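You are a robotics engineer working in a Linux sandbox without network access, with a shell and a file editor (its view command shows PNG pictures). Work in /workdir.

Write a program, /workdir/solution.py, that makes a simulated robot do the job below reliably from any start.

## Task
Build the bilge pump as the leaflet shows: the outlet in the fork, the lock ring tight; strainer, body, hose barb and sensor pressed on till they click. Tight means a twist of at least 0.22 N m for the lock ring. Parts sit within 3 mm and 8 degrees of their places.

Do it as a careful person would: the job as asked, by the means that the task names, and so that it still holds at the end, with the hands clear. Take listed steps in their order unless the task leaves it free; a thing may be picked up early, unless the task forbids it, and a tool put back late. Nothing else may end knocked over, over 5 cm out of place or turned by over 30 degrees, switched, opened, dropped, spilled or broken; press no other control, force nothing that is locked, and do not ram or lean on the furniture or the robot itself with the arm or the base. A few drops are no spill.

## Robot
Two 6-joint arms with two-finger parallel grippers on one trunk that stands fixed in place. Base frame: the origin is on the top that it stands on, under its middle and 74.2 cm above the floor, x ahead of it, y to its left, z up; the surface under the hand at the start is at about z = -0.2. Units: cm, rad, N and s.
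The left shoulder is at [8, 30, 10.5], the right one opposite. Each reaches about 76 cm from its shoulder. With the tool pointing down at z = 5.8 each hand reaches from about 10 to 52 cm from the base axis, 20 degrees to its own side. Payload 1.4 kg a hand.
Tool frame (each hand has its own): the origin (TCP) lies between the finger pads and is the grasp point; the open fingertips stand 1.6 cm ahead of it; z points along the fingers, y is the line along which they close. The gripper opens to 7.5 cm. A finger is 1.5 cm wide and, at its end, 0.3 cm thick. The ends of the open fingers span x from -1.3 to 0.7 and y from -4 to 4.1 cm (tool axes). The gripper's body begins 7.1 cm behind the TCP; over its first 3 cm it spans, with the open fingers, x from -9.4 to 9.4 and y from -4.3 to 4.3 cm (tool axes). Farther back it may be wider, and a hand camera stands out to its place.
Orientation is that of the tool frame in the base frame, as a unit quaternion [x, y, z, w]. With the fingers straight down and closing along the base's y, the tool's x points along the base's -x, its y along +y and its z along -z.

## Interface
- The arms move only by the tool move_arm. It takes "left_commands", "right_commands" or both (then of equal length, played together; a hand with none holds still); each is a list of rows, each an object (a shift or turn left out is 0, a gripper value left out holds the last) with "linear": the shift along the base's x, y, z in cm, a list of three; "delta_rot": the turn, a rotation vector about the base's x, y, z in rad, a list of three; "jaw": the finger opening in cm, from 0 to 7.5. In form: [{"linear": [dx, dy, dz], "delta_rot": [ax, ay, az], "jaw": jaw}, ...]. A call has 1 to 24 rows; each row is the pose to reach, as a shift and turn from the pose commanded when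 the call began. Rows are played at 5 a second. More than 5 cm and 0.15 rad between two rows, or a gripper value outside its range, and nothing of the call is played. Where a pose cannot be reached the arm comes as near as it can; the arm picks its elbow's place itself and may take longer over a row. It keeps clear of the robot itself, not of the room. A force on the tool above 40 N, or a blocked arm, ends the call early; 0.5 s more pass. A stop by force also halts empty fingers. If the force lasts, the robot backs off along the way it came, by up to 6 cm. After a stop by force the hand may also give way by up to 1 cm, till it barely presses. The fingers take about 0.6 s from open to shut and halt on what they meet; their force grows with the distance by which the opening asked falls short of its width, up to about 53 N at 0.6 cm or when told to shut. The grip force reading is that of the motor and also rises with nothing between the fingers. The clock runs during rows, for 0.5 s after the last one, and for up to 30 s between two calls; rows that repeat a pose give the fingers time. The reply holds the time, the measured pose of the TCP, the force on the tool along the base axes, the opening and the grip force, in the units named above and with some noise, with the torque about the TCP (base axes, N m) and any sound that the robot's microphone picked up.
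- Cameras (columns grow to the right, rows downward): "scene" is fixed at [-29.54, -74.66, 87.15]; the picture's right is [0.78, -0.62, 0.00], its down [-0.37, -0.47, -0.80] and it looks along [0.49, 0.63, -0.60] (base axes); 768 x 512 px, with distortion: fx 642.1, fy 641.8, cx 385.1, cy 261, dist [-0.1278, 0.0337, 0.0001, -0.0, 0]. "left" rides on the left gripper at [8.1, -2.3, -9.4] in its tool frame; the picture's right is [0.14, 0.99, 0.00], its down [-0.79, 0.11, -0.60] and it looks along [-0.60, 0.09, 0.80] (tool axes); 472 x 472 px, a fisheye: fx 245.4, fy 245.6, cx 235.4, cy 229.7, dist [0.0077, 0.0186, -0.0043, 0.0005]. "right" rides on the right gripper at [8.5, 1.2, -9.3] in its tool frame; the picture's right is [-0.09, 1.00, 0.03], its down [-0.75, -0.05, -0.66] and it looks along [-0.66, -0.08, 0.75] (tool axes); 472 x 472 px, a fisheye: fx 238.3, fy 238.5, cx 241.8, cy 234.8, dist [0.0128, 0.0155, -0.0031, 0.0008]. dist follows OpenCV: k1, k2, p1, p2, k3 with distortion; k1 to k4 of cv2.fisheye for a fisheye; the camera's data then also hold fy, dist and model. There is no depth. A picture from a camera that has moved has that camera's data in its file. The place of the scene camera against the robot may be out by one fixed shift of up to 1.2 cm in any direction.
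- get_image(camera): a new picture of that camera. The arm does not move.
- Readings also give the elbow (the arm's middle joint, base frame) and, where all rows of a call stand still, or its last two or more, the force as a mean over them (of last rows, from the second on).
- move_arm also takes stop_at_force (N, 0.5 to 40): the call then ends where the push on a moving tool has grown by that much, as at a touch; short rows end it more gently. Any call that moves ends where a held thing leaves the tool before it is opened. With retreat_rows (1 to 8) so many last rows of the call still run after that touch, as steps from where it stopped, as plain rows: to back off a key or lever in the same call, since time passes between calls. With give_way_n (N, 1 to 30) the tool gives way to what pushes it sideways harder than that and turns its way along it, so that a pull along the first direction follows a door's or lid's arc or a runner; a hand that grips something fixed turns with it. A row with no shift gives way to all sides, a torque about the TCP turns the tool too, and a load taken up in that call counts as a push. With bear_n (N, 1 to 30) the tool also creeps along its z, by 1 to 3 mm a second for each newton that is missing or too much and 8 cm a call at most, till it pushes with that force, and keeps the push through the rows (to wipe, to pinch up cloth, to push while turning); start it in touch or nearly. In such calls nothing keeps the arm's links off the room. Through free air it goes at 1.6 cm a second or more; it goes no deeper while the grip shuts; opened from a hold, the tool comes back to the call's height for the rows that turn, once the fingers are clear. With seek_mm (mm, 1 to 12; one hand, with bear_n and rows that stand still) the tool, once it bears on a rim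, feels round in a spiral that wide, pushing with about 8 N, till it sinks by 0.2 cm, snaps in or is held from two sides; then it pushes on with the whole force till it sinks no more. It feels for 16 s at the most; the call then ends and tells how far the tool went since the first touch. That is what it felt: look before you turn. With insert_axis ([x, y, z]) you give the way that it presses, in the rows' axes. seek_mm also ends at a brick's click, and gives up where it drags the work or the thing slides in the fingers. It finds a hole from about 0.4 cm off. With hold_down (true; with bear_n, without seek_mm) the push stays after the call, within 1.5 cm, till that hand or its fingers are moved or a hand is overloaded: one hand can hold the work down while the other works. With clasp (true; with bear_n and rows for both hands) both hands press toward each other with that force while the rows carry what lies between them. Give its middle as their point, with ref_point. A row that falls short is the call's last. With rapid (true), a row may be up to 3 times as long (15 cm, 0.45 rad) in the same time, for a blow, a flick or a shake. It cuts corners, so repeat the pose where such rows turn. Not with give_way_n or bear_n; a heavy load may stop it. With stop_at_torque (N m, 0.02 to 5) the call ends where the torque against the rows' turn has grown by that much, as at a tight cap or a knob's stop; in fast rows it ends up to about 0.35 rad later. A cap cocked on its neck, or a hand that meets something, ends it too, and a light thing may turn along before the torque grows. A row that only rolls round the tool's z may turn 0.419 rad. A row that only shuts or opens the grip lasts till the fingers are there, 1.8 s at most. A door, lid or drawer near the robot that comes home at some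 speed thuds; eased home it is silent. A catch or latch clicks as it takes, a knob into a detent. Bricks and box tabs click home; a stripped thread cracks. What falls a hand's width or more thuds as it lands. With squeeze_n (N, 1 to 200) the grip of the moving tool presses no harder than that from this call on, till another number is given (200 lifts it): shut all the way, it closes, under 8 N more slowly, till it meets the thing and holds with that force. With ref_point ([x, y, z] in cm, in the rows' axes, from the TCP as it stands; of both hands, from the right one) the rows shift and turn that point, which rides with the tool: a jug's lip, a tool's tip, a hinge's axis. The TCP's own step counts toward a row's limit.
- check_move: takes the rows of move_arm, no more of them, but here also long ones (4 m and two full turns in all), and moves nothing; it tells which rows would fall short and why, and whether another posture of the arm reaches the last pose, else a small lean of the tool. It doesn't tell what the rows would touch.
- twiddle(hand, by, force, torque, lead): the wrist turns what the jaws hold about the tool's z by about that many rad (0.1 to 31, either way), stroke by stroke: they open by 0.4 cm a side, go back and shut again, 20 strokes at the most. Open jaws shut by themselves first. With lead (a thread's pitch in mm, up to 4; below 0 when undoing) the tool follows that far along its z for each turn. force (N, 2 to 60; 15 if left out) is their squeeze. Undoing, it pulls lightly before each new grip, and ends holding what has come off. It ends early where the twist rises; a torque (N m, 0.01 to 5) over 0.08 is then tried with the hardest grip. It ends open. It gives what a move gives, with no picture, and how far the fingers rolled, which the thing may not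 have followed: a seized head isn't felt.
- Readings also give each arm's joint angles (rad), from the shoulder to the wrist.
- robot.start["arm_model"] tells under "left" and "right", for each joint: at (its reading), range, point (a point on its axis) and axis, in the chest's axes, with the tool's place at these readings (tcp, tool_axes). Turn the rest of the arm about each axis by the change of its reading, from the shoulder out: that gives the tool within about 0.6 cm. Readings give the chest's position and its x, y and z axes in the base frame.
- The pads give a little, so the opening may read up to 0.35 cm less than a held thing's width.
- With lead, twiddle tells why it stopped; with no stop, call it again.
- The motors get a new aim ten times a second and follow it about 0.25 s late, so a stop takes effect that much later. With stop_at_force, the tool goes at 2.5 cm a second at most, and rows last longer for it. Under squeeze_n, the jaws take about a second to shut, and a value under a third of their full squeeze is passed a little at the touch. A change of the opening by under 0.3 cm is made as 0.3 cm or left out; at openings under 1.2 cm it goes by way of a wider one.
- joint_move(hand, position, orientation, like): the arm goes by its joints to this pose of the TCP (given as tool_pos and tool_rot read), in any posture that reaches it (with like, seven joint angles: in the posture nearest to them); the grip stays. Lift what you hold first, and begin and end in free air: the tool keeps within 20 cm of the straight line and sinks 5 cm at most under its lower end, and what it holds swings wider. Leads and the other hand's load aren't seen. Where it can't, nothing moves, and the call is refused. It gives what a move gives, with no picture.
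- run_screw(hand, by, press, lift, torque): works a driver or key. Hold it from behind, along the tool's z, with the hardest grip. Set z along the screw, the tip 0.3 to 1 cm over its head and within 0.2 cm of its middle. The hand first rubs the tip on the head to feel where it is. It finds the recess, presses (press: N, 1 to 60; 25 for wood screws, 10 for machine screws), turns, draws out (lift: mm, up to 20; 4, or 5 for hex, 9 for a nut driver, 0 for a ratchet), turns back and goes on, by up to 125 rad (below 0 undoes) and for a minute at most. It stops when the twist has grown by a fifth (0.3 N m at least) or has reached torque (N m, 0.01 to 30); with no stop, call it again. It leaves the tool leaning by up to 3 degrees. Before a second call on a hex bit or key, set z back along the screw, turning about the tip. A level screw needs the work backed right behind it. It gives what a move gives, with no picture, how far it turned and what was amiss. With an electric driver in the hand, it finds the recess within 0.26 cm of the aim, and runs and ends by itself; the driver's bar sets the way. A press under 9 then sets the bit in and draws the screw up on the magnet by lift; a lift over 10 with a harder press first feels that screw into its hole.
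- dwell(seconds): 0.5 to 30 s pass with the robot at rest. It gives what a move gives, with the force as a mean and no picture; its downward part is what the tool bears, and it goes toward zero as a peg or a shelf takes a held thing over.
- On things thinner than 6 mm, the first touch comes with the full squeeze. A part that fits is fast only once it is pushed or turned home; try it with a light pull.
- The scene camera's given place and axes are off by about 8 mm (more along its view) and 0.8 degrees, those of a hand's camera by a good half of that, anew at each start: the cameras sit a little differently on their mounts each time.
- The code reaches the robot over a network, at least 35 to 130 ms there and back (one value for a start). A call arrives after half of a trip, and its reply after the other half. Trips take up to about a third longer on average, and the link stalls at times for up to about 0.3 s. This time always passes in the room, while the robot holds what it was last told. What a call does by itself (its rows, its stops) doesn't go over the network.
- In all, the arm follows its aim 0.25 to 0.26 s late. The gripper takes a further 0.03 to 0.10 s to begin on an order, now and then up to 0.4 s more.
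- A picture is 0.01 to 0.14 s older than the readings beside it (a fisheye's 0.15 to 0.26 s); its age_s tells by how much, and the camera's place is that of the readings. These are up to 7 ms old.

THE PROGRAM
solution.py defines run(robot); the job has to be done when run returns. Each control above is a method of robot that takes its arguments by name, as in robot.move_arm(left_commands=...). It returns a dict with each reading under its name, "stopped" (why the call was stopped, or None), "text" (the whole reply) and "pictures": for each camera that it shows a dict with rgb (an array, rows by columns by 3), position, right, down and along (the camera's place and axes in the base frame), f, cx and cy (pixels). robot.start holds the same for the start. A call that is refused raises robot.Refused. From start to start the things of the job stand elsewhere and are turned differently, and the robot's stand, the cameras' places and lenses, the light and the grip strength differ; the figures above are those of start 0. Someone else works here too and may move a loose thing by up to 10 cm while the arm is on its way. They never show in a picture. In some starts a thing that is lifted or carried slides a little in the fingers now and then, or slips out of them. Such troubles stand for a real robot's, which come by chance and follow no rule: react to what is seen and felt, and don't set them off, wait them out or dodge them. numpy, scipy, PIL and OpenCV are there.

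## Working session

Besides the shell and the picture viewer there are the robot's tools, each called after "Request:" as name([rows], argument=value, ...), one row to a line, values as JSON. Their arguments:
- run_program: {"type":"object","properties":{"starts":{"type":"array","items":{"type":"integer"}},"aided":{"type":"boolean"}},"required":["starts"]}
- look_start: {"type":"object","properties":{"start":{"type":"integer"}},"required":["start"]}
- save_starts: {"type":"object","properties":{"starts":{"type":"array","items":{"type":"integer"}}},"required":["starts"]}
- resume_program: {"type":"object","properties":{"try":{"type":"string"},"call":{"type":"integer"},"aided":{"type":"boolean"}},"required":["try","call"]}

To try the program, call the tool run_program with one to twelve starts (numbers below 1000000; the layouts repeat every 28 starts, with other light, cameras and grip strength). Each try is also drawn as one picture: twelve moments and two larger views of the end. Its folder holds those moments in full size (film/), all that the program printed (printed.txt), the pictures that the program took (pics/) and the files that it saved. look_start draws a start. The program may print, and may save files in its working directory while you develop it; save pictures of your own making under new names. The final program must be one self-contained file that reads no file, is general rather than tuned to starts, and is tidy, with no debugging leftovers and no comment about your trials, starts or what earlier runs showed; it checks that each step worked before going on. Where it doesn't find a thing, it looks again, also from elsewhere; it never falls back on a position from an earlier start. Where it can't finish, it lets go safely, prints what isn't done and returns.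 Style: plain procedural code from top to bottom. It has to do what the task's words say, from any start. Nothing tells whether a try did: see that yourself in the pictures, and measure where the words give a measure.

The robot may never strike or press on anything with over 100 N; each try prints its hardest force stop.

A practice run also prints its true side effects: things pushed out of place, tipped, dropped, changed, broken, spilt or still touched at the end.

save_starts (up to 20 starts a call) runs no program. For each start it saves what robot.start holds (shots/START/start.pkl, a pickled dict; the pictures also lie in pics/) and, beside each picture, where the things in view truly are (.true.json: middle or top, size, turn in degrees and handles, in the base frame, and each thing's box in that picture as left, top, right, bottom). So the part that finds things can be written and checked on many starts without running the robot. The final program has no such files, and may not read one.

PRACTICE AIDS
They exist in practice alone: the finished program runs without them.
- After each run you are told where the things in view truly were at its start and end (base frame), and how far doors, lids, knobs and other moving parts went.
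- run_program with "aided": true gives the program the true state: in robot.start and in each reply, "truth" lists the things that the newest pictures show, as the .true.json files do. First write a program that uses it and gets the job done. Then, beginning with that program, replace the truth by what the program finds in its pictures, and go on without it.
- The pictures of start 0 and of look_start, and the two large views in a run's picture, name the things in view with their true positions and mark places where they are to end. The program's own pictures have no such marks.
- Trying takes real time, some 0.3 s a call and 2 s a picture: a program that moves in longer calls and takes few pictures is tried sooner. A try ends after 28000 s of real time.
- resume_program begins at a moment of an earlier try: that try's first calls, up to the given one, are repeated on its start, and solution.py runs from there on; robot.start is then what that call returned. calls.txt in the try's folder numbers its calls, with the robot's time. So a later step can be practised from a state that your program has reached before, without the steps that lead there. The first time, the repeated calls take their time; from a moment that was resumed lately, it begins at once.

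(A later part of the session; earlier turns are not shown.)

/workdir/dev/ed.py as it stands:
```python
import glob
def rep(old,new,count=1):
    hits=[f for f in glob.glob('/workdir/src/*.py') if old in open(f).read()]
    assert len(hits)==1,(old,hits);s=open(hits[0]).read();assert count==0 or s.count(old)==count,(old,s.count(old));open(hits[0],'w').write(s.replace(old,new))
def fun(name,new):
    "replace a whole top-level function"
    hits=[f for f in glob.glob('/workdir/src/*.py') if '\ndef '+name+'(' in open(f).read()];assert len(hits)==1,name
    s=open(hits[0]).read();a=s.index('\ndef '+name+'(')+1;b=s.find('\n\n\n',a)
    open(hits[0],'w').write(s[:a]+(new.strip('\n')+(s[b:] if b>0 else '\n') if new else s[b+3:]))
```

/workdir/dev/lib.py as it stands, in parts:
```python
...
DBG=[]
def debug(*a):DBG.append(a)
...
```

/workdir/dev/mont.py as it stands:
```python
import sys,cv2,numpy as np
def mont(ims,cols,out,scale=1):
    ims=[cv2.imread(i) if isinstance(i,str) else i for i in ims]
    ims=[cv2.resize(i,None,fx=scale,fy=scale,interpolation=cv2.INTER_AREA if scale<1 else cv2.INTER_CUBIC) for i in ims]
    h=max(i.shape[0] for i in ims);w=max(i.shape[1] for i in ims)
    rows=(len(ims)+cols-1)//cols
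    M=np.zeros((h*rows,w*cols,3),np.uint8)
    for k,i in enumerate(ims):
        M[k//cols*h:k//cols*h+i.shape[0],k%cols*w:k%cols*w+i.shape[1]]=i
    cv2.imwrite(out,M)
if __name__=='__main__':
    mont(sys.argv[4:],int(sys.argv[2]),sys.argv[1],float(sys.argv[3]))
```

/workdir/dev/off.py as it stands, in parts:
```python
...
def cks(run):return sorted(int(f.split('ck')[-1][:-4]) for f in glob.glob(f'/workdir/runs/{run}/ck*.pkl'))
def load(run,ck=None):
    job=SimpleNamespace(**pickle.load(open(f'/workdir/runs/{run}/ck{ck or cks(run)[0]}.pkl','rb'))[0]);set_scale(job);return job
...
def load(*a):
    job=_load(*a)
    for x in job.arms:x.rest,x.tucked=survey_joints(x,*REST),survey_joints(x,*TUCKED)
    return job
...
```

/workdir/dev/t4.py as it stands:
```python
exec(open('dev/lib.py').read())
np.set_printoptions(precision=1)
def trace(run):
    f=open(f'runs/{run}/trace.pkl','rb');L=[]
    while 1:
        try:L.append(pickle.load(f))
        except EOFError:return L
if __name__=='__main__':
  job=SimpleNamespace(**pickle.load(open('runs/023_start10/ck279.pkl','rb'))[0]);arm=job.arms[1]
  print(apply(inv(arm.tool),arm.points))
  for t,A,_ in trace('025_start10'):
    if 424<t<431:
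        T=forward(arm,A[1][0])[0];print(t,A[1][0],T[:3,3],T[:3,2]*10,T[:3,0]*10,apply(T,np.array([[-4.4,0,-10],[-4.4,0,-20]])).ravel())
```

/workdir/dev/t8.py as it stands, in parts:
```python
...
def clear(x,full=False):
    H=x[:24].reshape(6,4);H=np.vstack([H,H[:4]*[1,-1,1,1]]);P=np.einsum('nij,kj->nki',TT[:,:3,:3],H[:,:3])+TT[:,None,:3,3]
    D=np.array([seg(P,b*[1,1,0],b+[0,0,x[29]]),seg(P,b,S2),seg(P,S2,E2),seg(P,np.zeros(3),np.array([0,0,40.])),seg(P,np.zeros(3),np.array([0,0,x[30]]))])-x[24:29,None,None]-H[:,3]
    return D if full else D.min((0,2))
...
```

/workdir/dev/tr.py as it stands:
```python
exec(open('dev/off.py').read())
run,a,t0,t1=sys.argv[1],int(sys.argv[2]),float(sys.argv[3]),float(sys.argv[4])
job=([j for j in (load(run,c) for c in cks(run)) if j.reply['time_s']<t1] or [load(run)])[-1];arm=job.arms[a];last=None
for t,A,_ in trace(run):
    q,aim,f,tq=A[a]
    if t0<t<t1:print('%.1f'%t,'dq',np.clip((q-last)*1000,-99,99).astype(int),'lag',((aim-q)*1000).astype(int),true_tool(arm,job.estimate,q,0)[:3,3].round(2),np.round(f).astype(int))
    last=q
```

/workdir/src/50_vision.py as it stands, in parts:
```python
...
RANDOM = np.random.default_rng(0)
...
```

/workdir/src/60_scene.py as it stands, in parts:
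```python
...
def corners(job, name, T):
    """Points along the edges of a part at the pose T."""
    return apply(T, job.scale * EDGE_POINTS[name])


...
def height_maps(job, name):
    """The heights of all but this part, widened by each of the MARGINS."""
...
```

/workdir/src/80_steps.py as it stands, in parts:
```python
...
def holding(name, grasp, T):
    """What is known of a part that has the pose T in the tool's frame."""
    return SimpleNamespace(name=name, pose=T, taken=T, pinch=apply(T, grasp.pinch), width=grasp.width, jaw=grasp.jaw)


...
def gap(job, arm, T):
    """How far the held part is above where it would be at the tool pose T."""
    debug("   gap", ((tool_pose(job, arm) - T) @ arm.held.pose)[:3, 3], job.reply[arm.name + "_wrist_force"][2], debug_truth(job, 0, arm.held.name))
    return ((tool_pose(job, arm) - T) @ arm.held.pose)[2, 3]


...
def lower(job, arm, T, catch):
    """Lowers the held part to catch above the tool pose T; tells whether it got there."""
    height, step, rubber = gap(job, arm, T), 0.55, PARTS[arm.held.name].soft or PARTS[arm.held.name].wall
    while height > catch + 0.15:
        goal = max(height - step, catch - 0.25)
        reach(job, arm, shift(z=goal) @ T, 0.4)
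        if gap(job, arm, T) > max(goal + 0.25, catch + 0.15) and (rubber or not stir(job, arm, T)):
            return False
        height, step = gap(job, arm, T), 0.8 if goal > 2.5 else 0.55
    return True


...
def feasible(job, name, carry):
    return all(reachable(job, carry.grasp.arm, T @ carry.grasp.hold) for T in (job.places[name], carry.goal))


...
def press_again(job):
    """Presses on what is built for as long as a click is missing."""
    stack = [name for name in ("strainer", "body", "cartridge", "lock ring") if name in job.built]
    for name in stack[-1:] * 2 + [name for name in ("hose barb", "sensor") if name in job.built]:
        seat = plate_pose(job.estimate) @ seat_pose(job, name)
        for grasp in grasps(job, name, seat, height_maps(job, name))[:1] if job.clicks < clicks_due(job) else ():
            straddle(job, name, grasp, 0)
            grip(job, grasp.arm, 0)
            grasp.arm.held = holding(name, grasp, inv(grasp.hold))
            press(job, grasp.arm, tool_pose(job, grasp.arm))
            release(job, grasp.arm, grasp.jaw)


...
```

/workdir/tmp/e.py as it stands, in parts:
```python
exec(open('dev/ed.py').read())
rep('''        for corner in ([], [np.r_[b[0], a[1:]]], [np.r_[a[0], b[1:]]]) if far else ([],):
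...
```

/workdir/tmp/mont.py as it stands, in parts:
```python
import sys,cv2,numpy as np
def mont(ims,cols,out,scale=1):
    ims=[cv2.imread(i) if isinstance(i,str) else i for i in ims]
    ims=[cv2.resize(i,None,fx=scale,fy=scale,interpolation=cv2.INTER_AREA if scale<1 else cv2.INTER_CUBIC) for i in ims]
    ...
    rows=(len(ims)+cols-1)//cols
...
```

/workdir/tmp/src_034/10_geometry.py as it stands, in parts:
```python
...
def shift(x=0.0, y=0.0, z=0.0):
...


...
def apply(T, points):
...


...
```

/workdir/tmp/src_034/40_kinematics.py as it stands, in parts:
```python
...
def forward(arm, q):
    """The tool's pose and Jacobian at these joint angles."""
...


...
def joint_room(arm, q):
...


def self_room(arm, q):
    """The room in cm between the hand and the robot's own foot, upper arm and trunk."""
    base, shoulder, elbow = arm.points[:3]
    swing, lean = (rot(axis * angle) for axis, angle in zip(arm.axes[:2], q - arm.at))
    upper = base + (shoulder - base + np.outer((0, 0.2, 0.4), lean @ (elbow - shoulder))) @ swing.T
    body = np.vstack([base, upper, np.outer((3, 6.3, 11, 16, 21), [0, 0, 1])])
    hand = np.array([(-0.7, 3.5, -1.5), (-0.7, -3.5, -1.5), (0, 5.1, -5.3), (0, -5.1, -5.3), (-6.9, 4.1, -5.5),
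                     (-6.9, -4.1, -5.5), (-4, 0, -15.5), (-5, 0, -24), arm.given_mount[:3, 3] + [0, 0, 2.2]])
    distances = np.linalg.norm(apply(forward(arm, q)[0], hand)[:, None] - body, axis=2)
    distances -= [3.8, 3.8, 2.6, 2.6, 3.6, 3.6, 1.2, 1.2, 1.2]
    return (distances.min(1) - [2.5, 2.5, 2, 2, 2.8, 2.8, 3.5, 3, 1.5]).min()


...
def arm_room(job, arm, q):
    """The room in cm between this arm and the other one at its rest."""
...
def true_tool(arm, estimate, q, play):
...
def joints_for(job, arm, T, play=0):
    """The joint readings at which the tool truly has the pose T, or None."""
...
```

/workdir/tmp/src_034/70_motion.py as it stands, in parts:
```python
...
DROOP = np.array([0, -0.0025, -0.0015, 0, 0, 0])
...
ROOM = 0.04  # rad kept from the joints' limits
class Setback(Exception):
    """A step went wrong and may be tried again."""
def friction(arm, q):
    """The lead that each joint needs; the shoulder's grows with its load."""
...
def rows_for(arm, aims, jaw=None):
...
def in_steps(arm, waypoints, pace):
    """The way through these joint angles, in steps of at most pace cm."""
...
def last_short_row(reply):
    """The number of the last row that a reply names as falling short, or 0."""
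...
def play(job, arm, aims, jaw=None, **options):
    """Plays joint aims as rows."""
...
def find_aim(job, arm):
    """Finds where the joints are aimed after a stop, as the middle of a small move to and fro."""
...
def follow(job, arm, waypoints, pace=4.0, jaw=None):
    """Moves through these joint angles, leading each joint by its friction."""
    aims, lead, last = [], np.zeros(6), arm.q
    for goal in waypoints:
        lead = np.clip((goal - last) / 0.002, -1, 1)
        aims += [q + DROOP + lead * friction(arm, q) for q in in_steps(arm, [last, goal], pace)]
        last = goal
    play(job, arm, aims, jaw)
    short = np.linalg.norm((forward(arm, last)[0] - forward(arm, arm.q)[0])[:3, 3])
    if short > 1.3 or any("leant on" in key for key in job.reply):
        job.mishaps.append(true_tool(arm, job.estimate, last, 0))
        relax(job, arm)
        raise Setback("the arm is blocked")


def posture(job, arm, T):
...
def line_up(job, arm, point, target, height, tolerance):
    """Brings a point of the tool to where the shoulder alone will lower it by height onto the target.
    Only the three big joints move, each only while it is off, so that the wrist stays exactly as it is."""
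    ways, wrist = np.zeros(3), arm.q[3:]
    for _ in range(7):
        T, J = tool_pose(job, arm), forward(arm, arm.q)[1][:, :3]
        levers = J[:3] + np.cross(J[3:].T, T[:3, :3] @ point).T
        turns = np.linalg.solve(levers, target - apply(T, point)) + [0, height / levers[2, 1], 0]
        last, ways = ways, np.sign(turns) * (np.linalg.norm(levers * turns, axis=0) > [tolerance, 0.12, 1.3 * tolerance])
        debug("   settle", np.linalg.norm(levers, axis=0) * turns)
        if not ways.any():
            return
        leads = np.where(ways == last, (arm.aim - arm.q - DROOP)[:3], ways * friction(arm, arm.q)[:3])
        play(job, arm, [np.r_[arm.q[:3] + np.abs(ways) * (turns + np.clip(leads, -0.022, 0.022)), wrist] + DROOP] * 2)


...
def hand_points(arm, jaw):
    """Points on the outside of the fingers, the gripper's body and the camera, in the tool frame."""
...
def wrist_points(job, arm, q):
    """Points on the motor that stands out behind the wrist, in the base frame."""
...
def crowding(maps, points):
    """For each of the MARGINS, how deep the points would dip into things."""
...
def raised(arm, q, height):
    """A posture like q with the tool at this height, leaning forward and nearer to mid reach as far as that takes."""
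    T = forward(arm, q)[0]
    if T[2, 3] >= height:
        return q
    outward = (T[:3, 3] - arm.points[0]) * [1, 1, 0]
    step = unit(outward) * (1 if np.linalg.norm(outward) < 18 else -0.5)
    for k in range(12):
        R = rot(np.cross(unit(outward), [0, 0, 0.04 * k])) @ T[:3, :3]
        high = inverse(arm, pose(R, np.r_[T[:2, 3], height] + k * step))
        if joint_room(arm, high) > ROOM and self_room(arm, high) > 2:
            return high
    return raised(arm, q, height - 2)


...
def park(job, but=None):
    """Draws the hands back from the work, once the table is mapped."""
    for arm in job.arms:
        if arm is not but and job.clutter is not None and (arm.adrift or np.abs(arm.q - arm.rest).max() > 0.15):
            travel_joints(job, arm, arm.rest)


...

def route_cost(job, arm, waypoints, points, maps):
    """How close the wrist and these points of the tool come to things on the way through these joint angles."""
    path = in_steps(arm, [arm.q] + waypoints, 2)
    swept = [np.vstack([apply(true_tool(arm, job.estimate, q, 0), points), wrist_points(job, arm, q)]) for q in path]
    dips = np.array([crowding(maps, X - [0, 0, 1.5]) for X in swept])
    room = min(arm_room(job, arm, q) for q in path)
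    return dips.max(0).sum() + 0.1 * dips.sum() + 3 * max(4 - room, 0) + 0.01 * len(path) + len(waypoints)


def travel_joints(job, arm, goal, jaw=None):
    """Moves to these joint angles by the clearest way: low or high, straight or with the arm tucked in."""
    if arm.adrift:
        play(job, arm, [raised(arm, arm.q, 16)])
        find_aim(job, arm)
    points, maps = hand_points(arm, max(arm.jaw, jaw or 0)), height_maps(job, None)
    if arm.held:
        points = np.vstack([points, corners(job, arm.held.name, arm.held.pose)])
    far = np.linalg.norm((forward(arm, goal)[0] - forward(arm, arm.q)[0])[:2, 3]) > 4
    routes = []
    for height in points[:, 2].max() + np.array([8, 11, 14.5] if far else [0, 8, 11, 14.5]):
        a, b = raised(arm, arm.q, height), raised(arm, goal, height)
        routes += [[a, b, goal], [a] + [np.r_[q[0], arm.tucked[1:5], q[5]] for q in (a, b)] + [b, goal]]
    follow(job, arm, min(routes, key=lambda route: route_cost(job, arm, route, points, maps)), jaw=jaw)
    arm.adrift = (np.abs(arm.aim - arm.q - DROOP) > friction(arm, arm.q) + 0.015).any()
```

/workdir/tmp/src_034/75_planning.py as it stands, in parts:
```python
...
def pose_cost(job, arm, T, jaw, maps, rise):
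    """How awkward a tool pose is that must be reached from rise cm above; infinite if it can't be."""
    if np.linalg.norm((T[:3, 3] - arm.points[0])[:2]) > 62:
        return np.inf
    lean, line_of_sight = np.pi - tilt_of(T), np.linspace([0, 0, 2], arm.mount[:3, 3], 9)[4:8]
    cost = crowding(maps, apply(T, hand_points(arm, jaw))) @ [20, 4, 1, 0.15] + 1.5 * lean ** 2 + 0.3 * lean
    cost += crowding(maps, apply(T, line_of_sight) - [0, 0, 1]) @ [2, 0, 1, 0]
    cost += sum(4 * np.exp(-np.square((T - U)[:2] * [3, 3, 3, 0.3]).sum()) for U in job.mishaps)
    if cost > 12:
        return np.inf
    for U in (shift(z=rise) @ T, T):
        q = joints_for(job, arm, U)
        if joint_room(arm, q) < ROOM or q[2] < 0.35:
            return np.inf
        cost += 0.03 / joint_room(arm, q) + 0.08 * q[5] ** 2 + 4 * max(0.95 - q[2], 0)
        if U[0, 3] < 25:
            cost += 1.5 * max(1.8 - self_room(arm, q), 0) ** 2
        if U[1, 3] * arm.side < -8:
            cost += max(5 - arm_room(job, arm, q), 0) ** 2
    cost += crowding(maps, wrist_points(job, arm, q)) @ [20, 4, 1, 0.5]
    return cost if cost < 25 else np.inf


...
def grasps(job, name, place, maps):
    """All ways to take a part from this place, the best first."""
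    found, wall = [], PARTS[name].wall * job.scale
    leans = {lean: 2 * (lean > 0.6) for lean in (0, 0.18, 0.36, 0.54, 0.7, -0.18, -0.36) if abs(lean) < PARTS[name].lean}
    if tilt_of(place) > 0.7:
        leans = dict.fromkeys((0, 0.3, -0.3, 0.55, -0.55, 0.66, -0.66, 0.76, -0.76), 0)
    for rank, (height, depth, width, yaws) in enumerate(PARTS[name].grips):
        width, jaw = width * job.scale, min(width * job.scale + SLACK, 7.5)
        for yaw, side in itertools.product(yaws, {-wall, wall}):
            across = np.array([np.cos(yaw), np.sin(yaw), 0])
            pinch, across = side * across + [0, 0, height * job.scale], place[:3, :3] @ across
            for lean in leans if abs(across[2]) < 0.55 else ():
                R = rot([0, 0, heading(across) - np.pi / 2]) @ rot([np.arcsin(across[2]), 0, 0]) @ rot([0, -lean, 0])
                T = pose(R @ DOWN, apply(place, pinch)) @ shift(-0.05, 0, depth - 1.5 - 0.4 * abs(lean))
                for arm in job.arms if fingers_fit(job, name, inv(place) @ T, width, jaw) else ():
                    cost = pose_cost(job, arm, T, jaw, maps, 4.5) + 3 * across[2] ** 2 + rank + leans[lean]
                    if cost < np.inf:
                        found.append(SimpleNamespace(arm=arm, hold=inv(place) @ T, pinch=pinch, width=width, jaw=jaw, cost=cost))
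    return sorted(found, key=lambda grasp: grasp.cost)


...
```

```bash
cd /workdir && python3 dev/tr.py 037_start154 1 93 101; cat > dev/fr.py <<'EOF'
# per run and arm: measured friction / modelled friction, per joint
exec(open('dev/off.py').read())
out=[]
for run in sys.argv[1:]:
    run=os.path.basename(run);job=load(run);L=trace(run)
    for a,arm in enumerate(job.arms):
        S=[[[],[]] for _ in range(6)]
        for (t0,A0,_),(t1,A1,_) in zip(L,L[1:]):
            q0,q1,aim=A0[a][0],A1[a][0],A1[a][1];dq=q1-q0
            if np.abs(dq).max()<.25 and t1-t0<2.2 and np.abs(aim-q1).max()<.035:
                f=friction(arm,q1)
                for j in range(6):
                    if abs(dq[j])>.006:S[j][int(dq[j]<0)].append((aim-q1-DROOP)[j]*np.sign(dq[j])-f[j])
        if min(len(x) for s in S for x in s)>=5:out.append((run,a,np.array([[np.median(x) for x in s] for s in S])*1000,np.array([1.48*np.median(np.abs(np.r_[s[0]-np.median(s[0]),s[1]-np.median(s[1])])) for s in S])*1000))
M=np.array([o[2] for o in out]);print(len(M),'excess + mean',M[:,:,0].mean(0),'sd',M[:,:,0].std(0));print('   - mean',M[:,:,1].mean(0),'sd',M[:,:,1].std(0));print('within',np.mean([o[3] for o in out],0))
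print('corr +/-',[round(np.corrcoef(M[:,j,0],M[:,j,1])[0,1],2) for j in range(6)]);print(np.corrcoef(M.mean(2).T))
for o in out:
    if o[0].endswith(('151','154')):print(o[0],o[1],o[2].T.round(0).tolist())
EOF
OMP_NUM_THREADS=1 python3 dev/fr.py runs/03[237]_*
```

```text
93.5 dq [0 0 0 0 0 0] lag [ -1 -16 -12   1   0   0] [ 36.09 -11.57   1.86] [0 0 0]
94.7 dq [  0 -64 -96  99   0  -1] lag [ -1 -16 -14  19  -1  -1] [ 36.11 -11.55   5.76] [ 0 -1 -3]
97.7 dq [ 99  99 -99  99  96  99] lag [ -2   3  23 -23   4   0] [35.23 13.93  5.15] [3 4 3]
98.6 dq [ 0  0  0  7 -4 -1] lag [ 0 -2 -1 -7  4  1] [35.12 13.79  5.11] [2 3 1]
99.8 dq [  0   0 -99  99   2   0] lag [ -1 -16 -19  17  -3  -1] [35.09 13.69  8.33] [-4 -6 -4]
22 excess + mean [ 0.28 -0.79  0.31 -0.34 -1.92 -1.57] sd [2.21 1.78 2.78 2.37 1.88 2.69]
   - mean [-0.86  0.56  0.39  0.77 -2.33  4.19] sd [2.4  2.62 3.33 2.44 1.25 4.07]
within [2.37 4.81 6.26 5.7  3.85 4.07]
corr +/- [-0.01, -0.8, -0.65, -0.31, 0.18, -0.21]
[[ 1.   -0.12  0.24  0.19 -0.06  0.09]
 [-0.12  1.    0.44  0.23  0.12  0.06]
 [ 0.24  0.44  1.    0.56  0.49 -0.17]
 [ 0.19  0.23  0.56  1.    0.32 -0.37]
 [-0.06  0.12  0.49  0.32  1.   -0.04]
 [ 0.09  0.06 -0.17 -0.37 -0.04  1.  ]]
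037_start151 0 [[0.0, 3.0, -4.0, 3.0, -4.0, -6.0], [3.0, -5.0, 5.0, -1.0, -1.0, -1.0]]
```

```bash
cd /workdir && cat > dev/fr.py <<'EOF'
# predicts the lag of free moves: model vs. adaptive
exec(open('dev/off.py').read())
D=[]
for run in sys.argv[1:]:
    run=os.path.basename(run);job=load(run);L=trace(run);W=[];t0=None
    for l in open(f'runs/{run}/log.txt'):
        w=l.split()
        if not w or not w[0].isdigit():continue
        if '=====' in l or (' held ' in l and t0 is None):t0=int(w[0])
        if t0 and (w[1]=='gap' or 'SETBACK' in l):W.append((t0,int(w[0])-(.6 if w[1]=='gap' else 3)));t0=None
    for a,arm in enumerate(job.arms):
        S=[]
        for (t0,A0,_),(t1,A1,_) in zip(L,L[1:]):
            q0,q1,aim=A0[a][0],A1[a][0],A1[a][1];dq=q1-q0;lag=aim-q1-DROOP
            if np.abs(dq).max()<.003:continue
            far=np.abs(dq).max()>.25
            way=np.sign(lag)*(np.abs(lag)>.002) if far else np.sign(dq)*(np.abs(dq)>.003)*(np.sign(aim-A0[a][1])==np.sign(dq))
            S.append((any(x<=t1<=y for x,y in W),far,way,lag-way*friction(arm,q1),dq,q1))
        D.append((run,a,S))
pickle.dump(D,open('tmp/fr.pkl','wb'))
EOF
OMP_NUM_THREADS=1 python3 dev/fr.py runs/03[237]_*; cat > tmp/a.py <<'EOF'
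import pickle,numpy as np
np.set_printoptions(precision=1,suppress=True,linewidth=200)
D=pickle.load(open('tmp/fr.pkl','rb'))
def ev(gb,gw,decay=1,usefar=0):
    E=[]
    for run,a,S in D:
        b=np.zeros(6);w=np.zeros(6)
        for free,far,way,ex,dq,q in S:
            if far:b*=decay
            if not free:continue
            r=(ex-b-way*w)*np.abs(way)
            if not far:E.append(np.where(way!=0,r,np.nan))
            if not far or usefar:
                r=np.clip(r,-.012,.012);b+=gb*r;w+=gw*r*way
    E=np.abs(np.array(E))*1000;return np.sqrt(np.nanmean(np.minimum(E,20)**2,0)),np.nanquantile(E,.97,axis=0)
for p in ((0,0),(.1,0),(0,.1),(.1,.1),(.25,.1),(.25,.25),(.4,.1),(.25,.1,.5),(.25,.1,1,1),(.05,.05)):print(p,*ev(*p))
X=np.array([np.where(s[2]!=0,s[3]*s[2],np.nan) for _,_,S in D for s in S if s[0] and not s[1]])*1000;Q=np.abs([s[4] for _,_,S in D for s in S if s[0] and not s[1]])
for lo,hi in ((.003,.008),(.008,.02),(.02,.05),(.05,.3)):print(lo,np.nanmean(np.where((Q>lo)&(Q<hi),X,np.nan),0),np.nanstd(np.where((Q>lo)&(Q<hi),X,np.nan),0))
EOF
python3 tmp/a.py
```

```text
(0, 0) [4.3 5.4 6.7 6.5 5.  5. ] [ 9.4 13.5 16.5 15.7 13.1 11.6]
(0.1, 0) [4.1 5.  6.3 5.9 5.1 4.9] [ 8.8 11.9 15.5 14.2 12.7 11.1]
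(0, 0.1) [4.2 5.3 6.8 6.5 4.4 4.5] [ 9.3 13.1 16.9 16.7 11.3  9.8]
(0.1, 0.1) [3.8 5.  6.4 6.  4.4 4.3] [ 8.3 12.1 15.6 14.5 11.5  9.6]
(0.25, 0.1) [3.8 4.9 6.4 6.  4.6 4.4] [ 8.5 12.  15.7 14.6 11.5  9.8]
(0.25, 0.25) [4.  5.  6.6 6.2 4.6 4.4] [ 8.7 12.5 16.4 15.3 11.3 10.3]
(0.4, 0.1) [3.9 5.  6.4 6.1 4.8 4.5] [ 8.4 12.3 15.9 15.  11.5 10. ]
(0.25, 0.1, 0.5) [3.7 4.8 6.1 5.9 4.4 4.3] [ 8.1 11.1 15.  14.6 11.1  9.3]
(0.25, 0.1, 1, 1) [3.7 4.8 6.2 5.8 4.4 4.2] [ 8.1 11.4 15.1 14.2 10.8  9.5]
(0.05, 0.05) [3.9 5.  6.4 6.  4.5 4.4] [ 8.5 12.  15.6 14.7 11.8  9.8]
0.003 [-1.7  2.   1.3 -5.4 -3.3 -2.8] [3.9 5.3 6.2 8.3 4.3 4.2]
0.008 [-0.1  0.6 -1.2  0.1 -1.9 -2.5] [4.5 5.3 6.9 7.6 3.4 4.3]
0.02 [-1.8  0.6  0.1  1.  -1.3 -1.6] [3.5 5.8 7.5 6.6 4.  4.5]
0.05 [-3.9 -1.1  0.   0.9  1.1 -1.6] [3.9 5.7 8.1 5.6 3.3 5.8]
```

```bash
cd /workdir && cat > tmp/a.py <<'EOF'
exec(open('dev/off.py').read())
run='037_start151';job=load(run,578);arm=job.arms[0]
H=hand_points(arm,3.4)
for t,A,tr in trace(run):
    if 736<t<744:
        q,aim,f,tq=A[0];T=true_tool(arm,job.estimate,q,0);X=apply(T,H);f=np.array(f);off=np.cross(f,tq)/(f@f)*100
        print(t,f,'offset',off,'in tool',off@T[:3,:3],'z tip/back/corner',apply(T,np.array([[-.55,-1.8,1.5],[-6.5,-4.2,-5.1],[-9.6,-5,-5.1],[-9.4,-4.3,-7.1]]))[:,2],'wrist',wrist_points(job,arm,q)[:,2].min().round(1))
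EOF
OMP_NUM_THREADS=1 python3 tmp/a.py; ls runs/037_start151/film runs/037_start154/film | head -30 | tr '\n' ' '
```

```text
736.6 [-1.4  3.2  5.3] offset [ 2.48  1.99 -0.55] in tool [-0.94 -2.97 -0.83] z tip/back/corner [0.12 2.11 0.39 2.34] wrist 6.2
737.6 [-3.2  0.3  5.4] offset [2.38 2.76 1.26] in tool [-0.63 -2.52 -2.84] z tip/back/corner [0.12 1.84 0.07 2.01] wrist 5.5
738.6 [-2.4  2.6  7.5] offset [ 1.73  2.23 -0.22] in tool [-1.16 -2.21 -1.35] z tip/back/corner [ 0.12  1.63 -0.19  1.74] wrist 5.0
739.6 [-3.3  4.  10.6] offset [ 1.65  1.92 -0.21] in tool [-0.87 -2.03 -1.25] z tip/back/corner [ 0.12  1.3  -0.59  1.32] wrist 4.3
740.6 [-1.2 -0.4 17.8] offset [ 0.97 12.24  0.34] in tool [-8.38 -3.67 -8.2 ] z tip/back/corner [ 0.21  1.12 -0.83  1.06] wrist 3.8
741.6 [ 0.1  0.7 22.8] offset [ 0.67 12.32 -0.38] in tool [-8.72 -3.57 -7.97] z tip/back/corner [ 0.45  1.06 -0.94  0.93] wrist 3.3
742.6 [ 1.8  2.4 30.3] offset [ 0.59 11.87 -0.98] in tool [-8.4  -3.45 -7.72] z tip/back/corner [ 0.71  0.81 -1.25  0.56] wrist 2.3
743.6 [1.2 1.5 0.3] offset [-1.83  0.24  6.11] in tool [ 2.23  4.85 -3.5 ] z tip/back/corner [ 1.86  1.39 -0.75  1.  ] wrist 2.1
runs/037_start151/film: 00_0s.png 01_49s.png 02_109s.png 03_170s.png 04_269s.png 05_419s.png 06_675s.png 07_842s.png 08_1040s.png 09_1279s.png 10_1574s.png 11_1907s.png  runs/037_start154/film: 00_0s.png 01_24s.png 02_83s.png 03_104s.png 04_132s.png 05_167s.png 06_234s.png 07_290s.png 08_358s.png 09_444s.png 10_614s.png 11_683s.png 
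```

```bash
cd /workdir && cp -r src tmp/src_037 && cat > tmp/e1.py <<'EOF'
exec(open('dev/ed.py').read())
rep('[2.5, 2.5, 2, 2, 2.8, 2.8, 3.5, 3, 1.5]','[2.5, 2.5, 3, 3, 4.1, 4.1, 3.5, 3, 1.5]')
rep('1.5 * max(1.8 - self_room(arm, q), 0) ** 2','1.5 * max(2.4 - self_room(arm, q), 0) ** 2')
rep('(0, 0.18, 0.36, 0.54, 0.7, -0.18, -0.36)','(0, 0.18, 0.36, 0.54, 0.7, -0.18, -0.36, -0.5)')
rep('''    Only the three big joints move, each only while it is off, so that the wrist stays exactly as it is."""''',
'''    Only the three big joints move, each only while it is off. The wrist stays as it is, unless the hand meets something."""''')
rep('''        if not ways.any():
            return
''','''        if not ways.any() or np.abs(arm.q[3:] - wrist).max() > 0.016:
            return
''')
rep('''    if short > 1.3 or any("leant on" in key for key in job.reply):''','''    if short > 1.3 and np.abs(last - arm.q).max() > 0.02 or any("leant on" in key for key in job.reply):''')
rep('''        if gap(job, arm, T) > max(goal + 0.25, catch + 0.15) and''','''        if gap(job, arm, T) > max(height - 0.17, catch + 0.15) and''')
rep('joint_room(arm, high) > ROOM and','joint_room(arm, high) > 2 * ROOM and')
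fun('reachable','''def tucked_way(arm, a, b):
    """The waypoints between two postures that swing the arm round tucked in."""
    return [np.r_[q[0], arm.tucked[1:5], q[5]] for q in (a, b)]


def reachable(job, arm, T):
    """Asks the robot whether the tool can come down to this pose, and notes the pose as a mishap if not."""
    park(job, but=arm)
    descent = [joints_for(job, arm, shift(z=height) @ T) for height in (4.5, 2.2, 0, -0.3)]
    descent = [q for q in descent if joint_room(arm, q) > ROOM] + [posture(job, arm, T)]
    way = [arm.aim] + tucked_way(arm, arm.aim, descent[0]) + descent[:1]
    aims = np.vstack([np.linspace(a, b, 5)[1:] for a, b in zip(way, way[1:])] + descent)
    reply = job.robot.check_move(**{arm.name + "_commands": rows_for(arm, aims, None if arm.held else 7.5)})
    if last_short_row(reply) > 12:
        debug("unreachable", T[:3, 3], descent[-1], reply["text"])
        job.mishaps.append(T)
    return last_short_row(reply) <= 12
''')
fun('route_cost','''def route_cost(job, arm, waypoints, points, maps):
    """How much closer the wrist and these points of the tool come to things on a route than at its ends."""
    costs = []
    for q in [arm.q] + in_steps(arm, [arm.q] + waypoints, 2):
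        swept = np.vstack([apply(true_tool(arm, job.estimate, q, 0), points), wrist_points(job, arm, q)])
        room = min(arm_room(job, arm, q) - 2, self_room(arm, q))
        costs.append(crowding(maps, swept - [0, 0, 1.5]).sum() + 3 * max(2 - room, 0))
    fading = 0.7 ** np.arange(len(costs))
    return np.maximum(costs - costs[0] * fading - costs[-1] * fading[::-1], 0).sum() + 0.01 * len(costs)


def clearest_route(job, arm, goal, jaw):
    """Waypoints to these joint angles: low or high, straight or with the arm tucked in, and bent round what is left."""
    points, maps = hand_points(arm, jaw), height_maps(job, None)
    if arm.held:
        points = np.vstack([points, corners(job, arm.held.name, arm.held.pose)])
    far = arm.adrift or np.linalg.norm((forward(arm, goal)[0] - forward(arm, arm.q)[0])[:2, 3]) > 4
    routes = []
    for height in points[:, 2].max() + np.array([8, 11, 14.5] if far else [0, 8, 11, 14.5]):
        a, b = raised(arm, arm.q, height), raised(arm, goal, height)
        routes += [[a, b], [a] + tucked_way(arm, a, b) + [b]]
    costs = [route_cost(job, arm, route + [goal], points, maps) for route in routes]
    while min(costs) > 3 and len(routes) < 150:
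        bent = [q + RANDOM.normal(0, 0.15, 6) * (RANDOM.random() < 0.6) for q in routes[np.argmin(costs)]]
        routes.append(list(np.clip(bent, arm.limits[:, 0] + [0, 0, 0.4, 0, 0.3, ROOM], arm.limits[:, 1] - 2 * ROOM)))
        costs.append(route_cost(job, arm, routes[-1] + [goal], points, maps))
    debug_route(costs)
    return routes[np.argmin(costs)] + [goal]
''')
fun('travel_joints','''def travel_joints(job, arm, goal, jaw=None):
    route = clearest_route(job, arm, goal, max(arm.jaw, jaw or 0))
    if arm.adrift:
        play(job, arm, route[:1])
        find_aim(job, arm)
    follow(job, arm, route, jaw=jaw)
    arm.adrift = (np.abs(arm.aim - arm.q - DROOP) > friction(arm, arm.q) + 0.015).any()
''')
rep('''            grasp.arm.held = holding(name, grasp, inv(grasp.hold))
''','''            if abs(grasp.arm.jaw - grasp.width) > 0.6:
                raise Setback("the " + name + " has come off")
            grasp.arm.held = holding(name, grasp, inv(grasp.hold))
''')
EOF
python3 tmp/e1.py; cat >> dev/debug.py <<'EOF'
def debug_route(costs):
    if len(costs)>8:debug('   route',min(costs[:6]),min(costs),len(costs))
EOF
cat >> dev/lib.py <<'EOF'
def debug_route(c):DBG.append((min(c[:6]),min(c),len(c),int(np.argmin(c[:6]))))
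EOF
cat > dev/rt.py <<'EOF'
# replans the recorded empty-handed travels
exec(open('dev/off.py').read())
R=[]
for run in sys.argv[1:]:
    run=os.path.basename(run);L=trace(run)
    for ck in cks(run):
        job=load(run,ck)
        if not hasattr(job,'reply'):continue
        t0=job.reply['time_s'];M=[x for x in L if x[0]>=t0-.01]
        for (ta,A0,_),(tb,A1,_) in list(zip(M,M[1:]))[:3]:
            for a,arm in enumerate(job.arms):
                if np.abs(A1[a][0]-A0[a][0]).max()>.4:
                    arm.q=A0[a][0];DBG.clear();t=time.process_time();clearest_route(job,arm,A1[a][0],7.5);R.append((run,round(tb),a,*DBG[-1],time.process_time()-t))
print(len(R),'median cpu',np.median([r[-1] for r in R]),np.bincount([r[6] for r in R]))
for r in R:
    if r[5]>8:print(r[:3],np.round(r[3:],1))
EOF
export OMP_NUM_THREADS=1; python3 dev/rt.py runs/037_start15[1-6] & python3 dev/rt.py runs/037_start15[7-9] runs/037_start16* > tmp/o2; wait; cat tmp/o2
```

```text
77 median cpu 0.22091224499999917 [42  8 11  4 11  1]
84 median cpu 0.23040142850000223 [38 15 10  8 11  2]
```

```bash
cd /workdir && ls && wc -l src/*.py
```

```text
__pycache__
dev
pics
runs
shots
solution.py
src
start0
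tmp
   17 src/00_head.py
   52 src/10_geometry.py
  112 src/20_solids.py
   67 src/30_shapes.py
  160 src/40_kinematics.py
  196 src/50_vision.py
  246 src/60_scene.py
  265 src/70_motion.py
  163 src/75_planning.py
  558 src/80_steps.py
 1836 total
```

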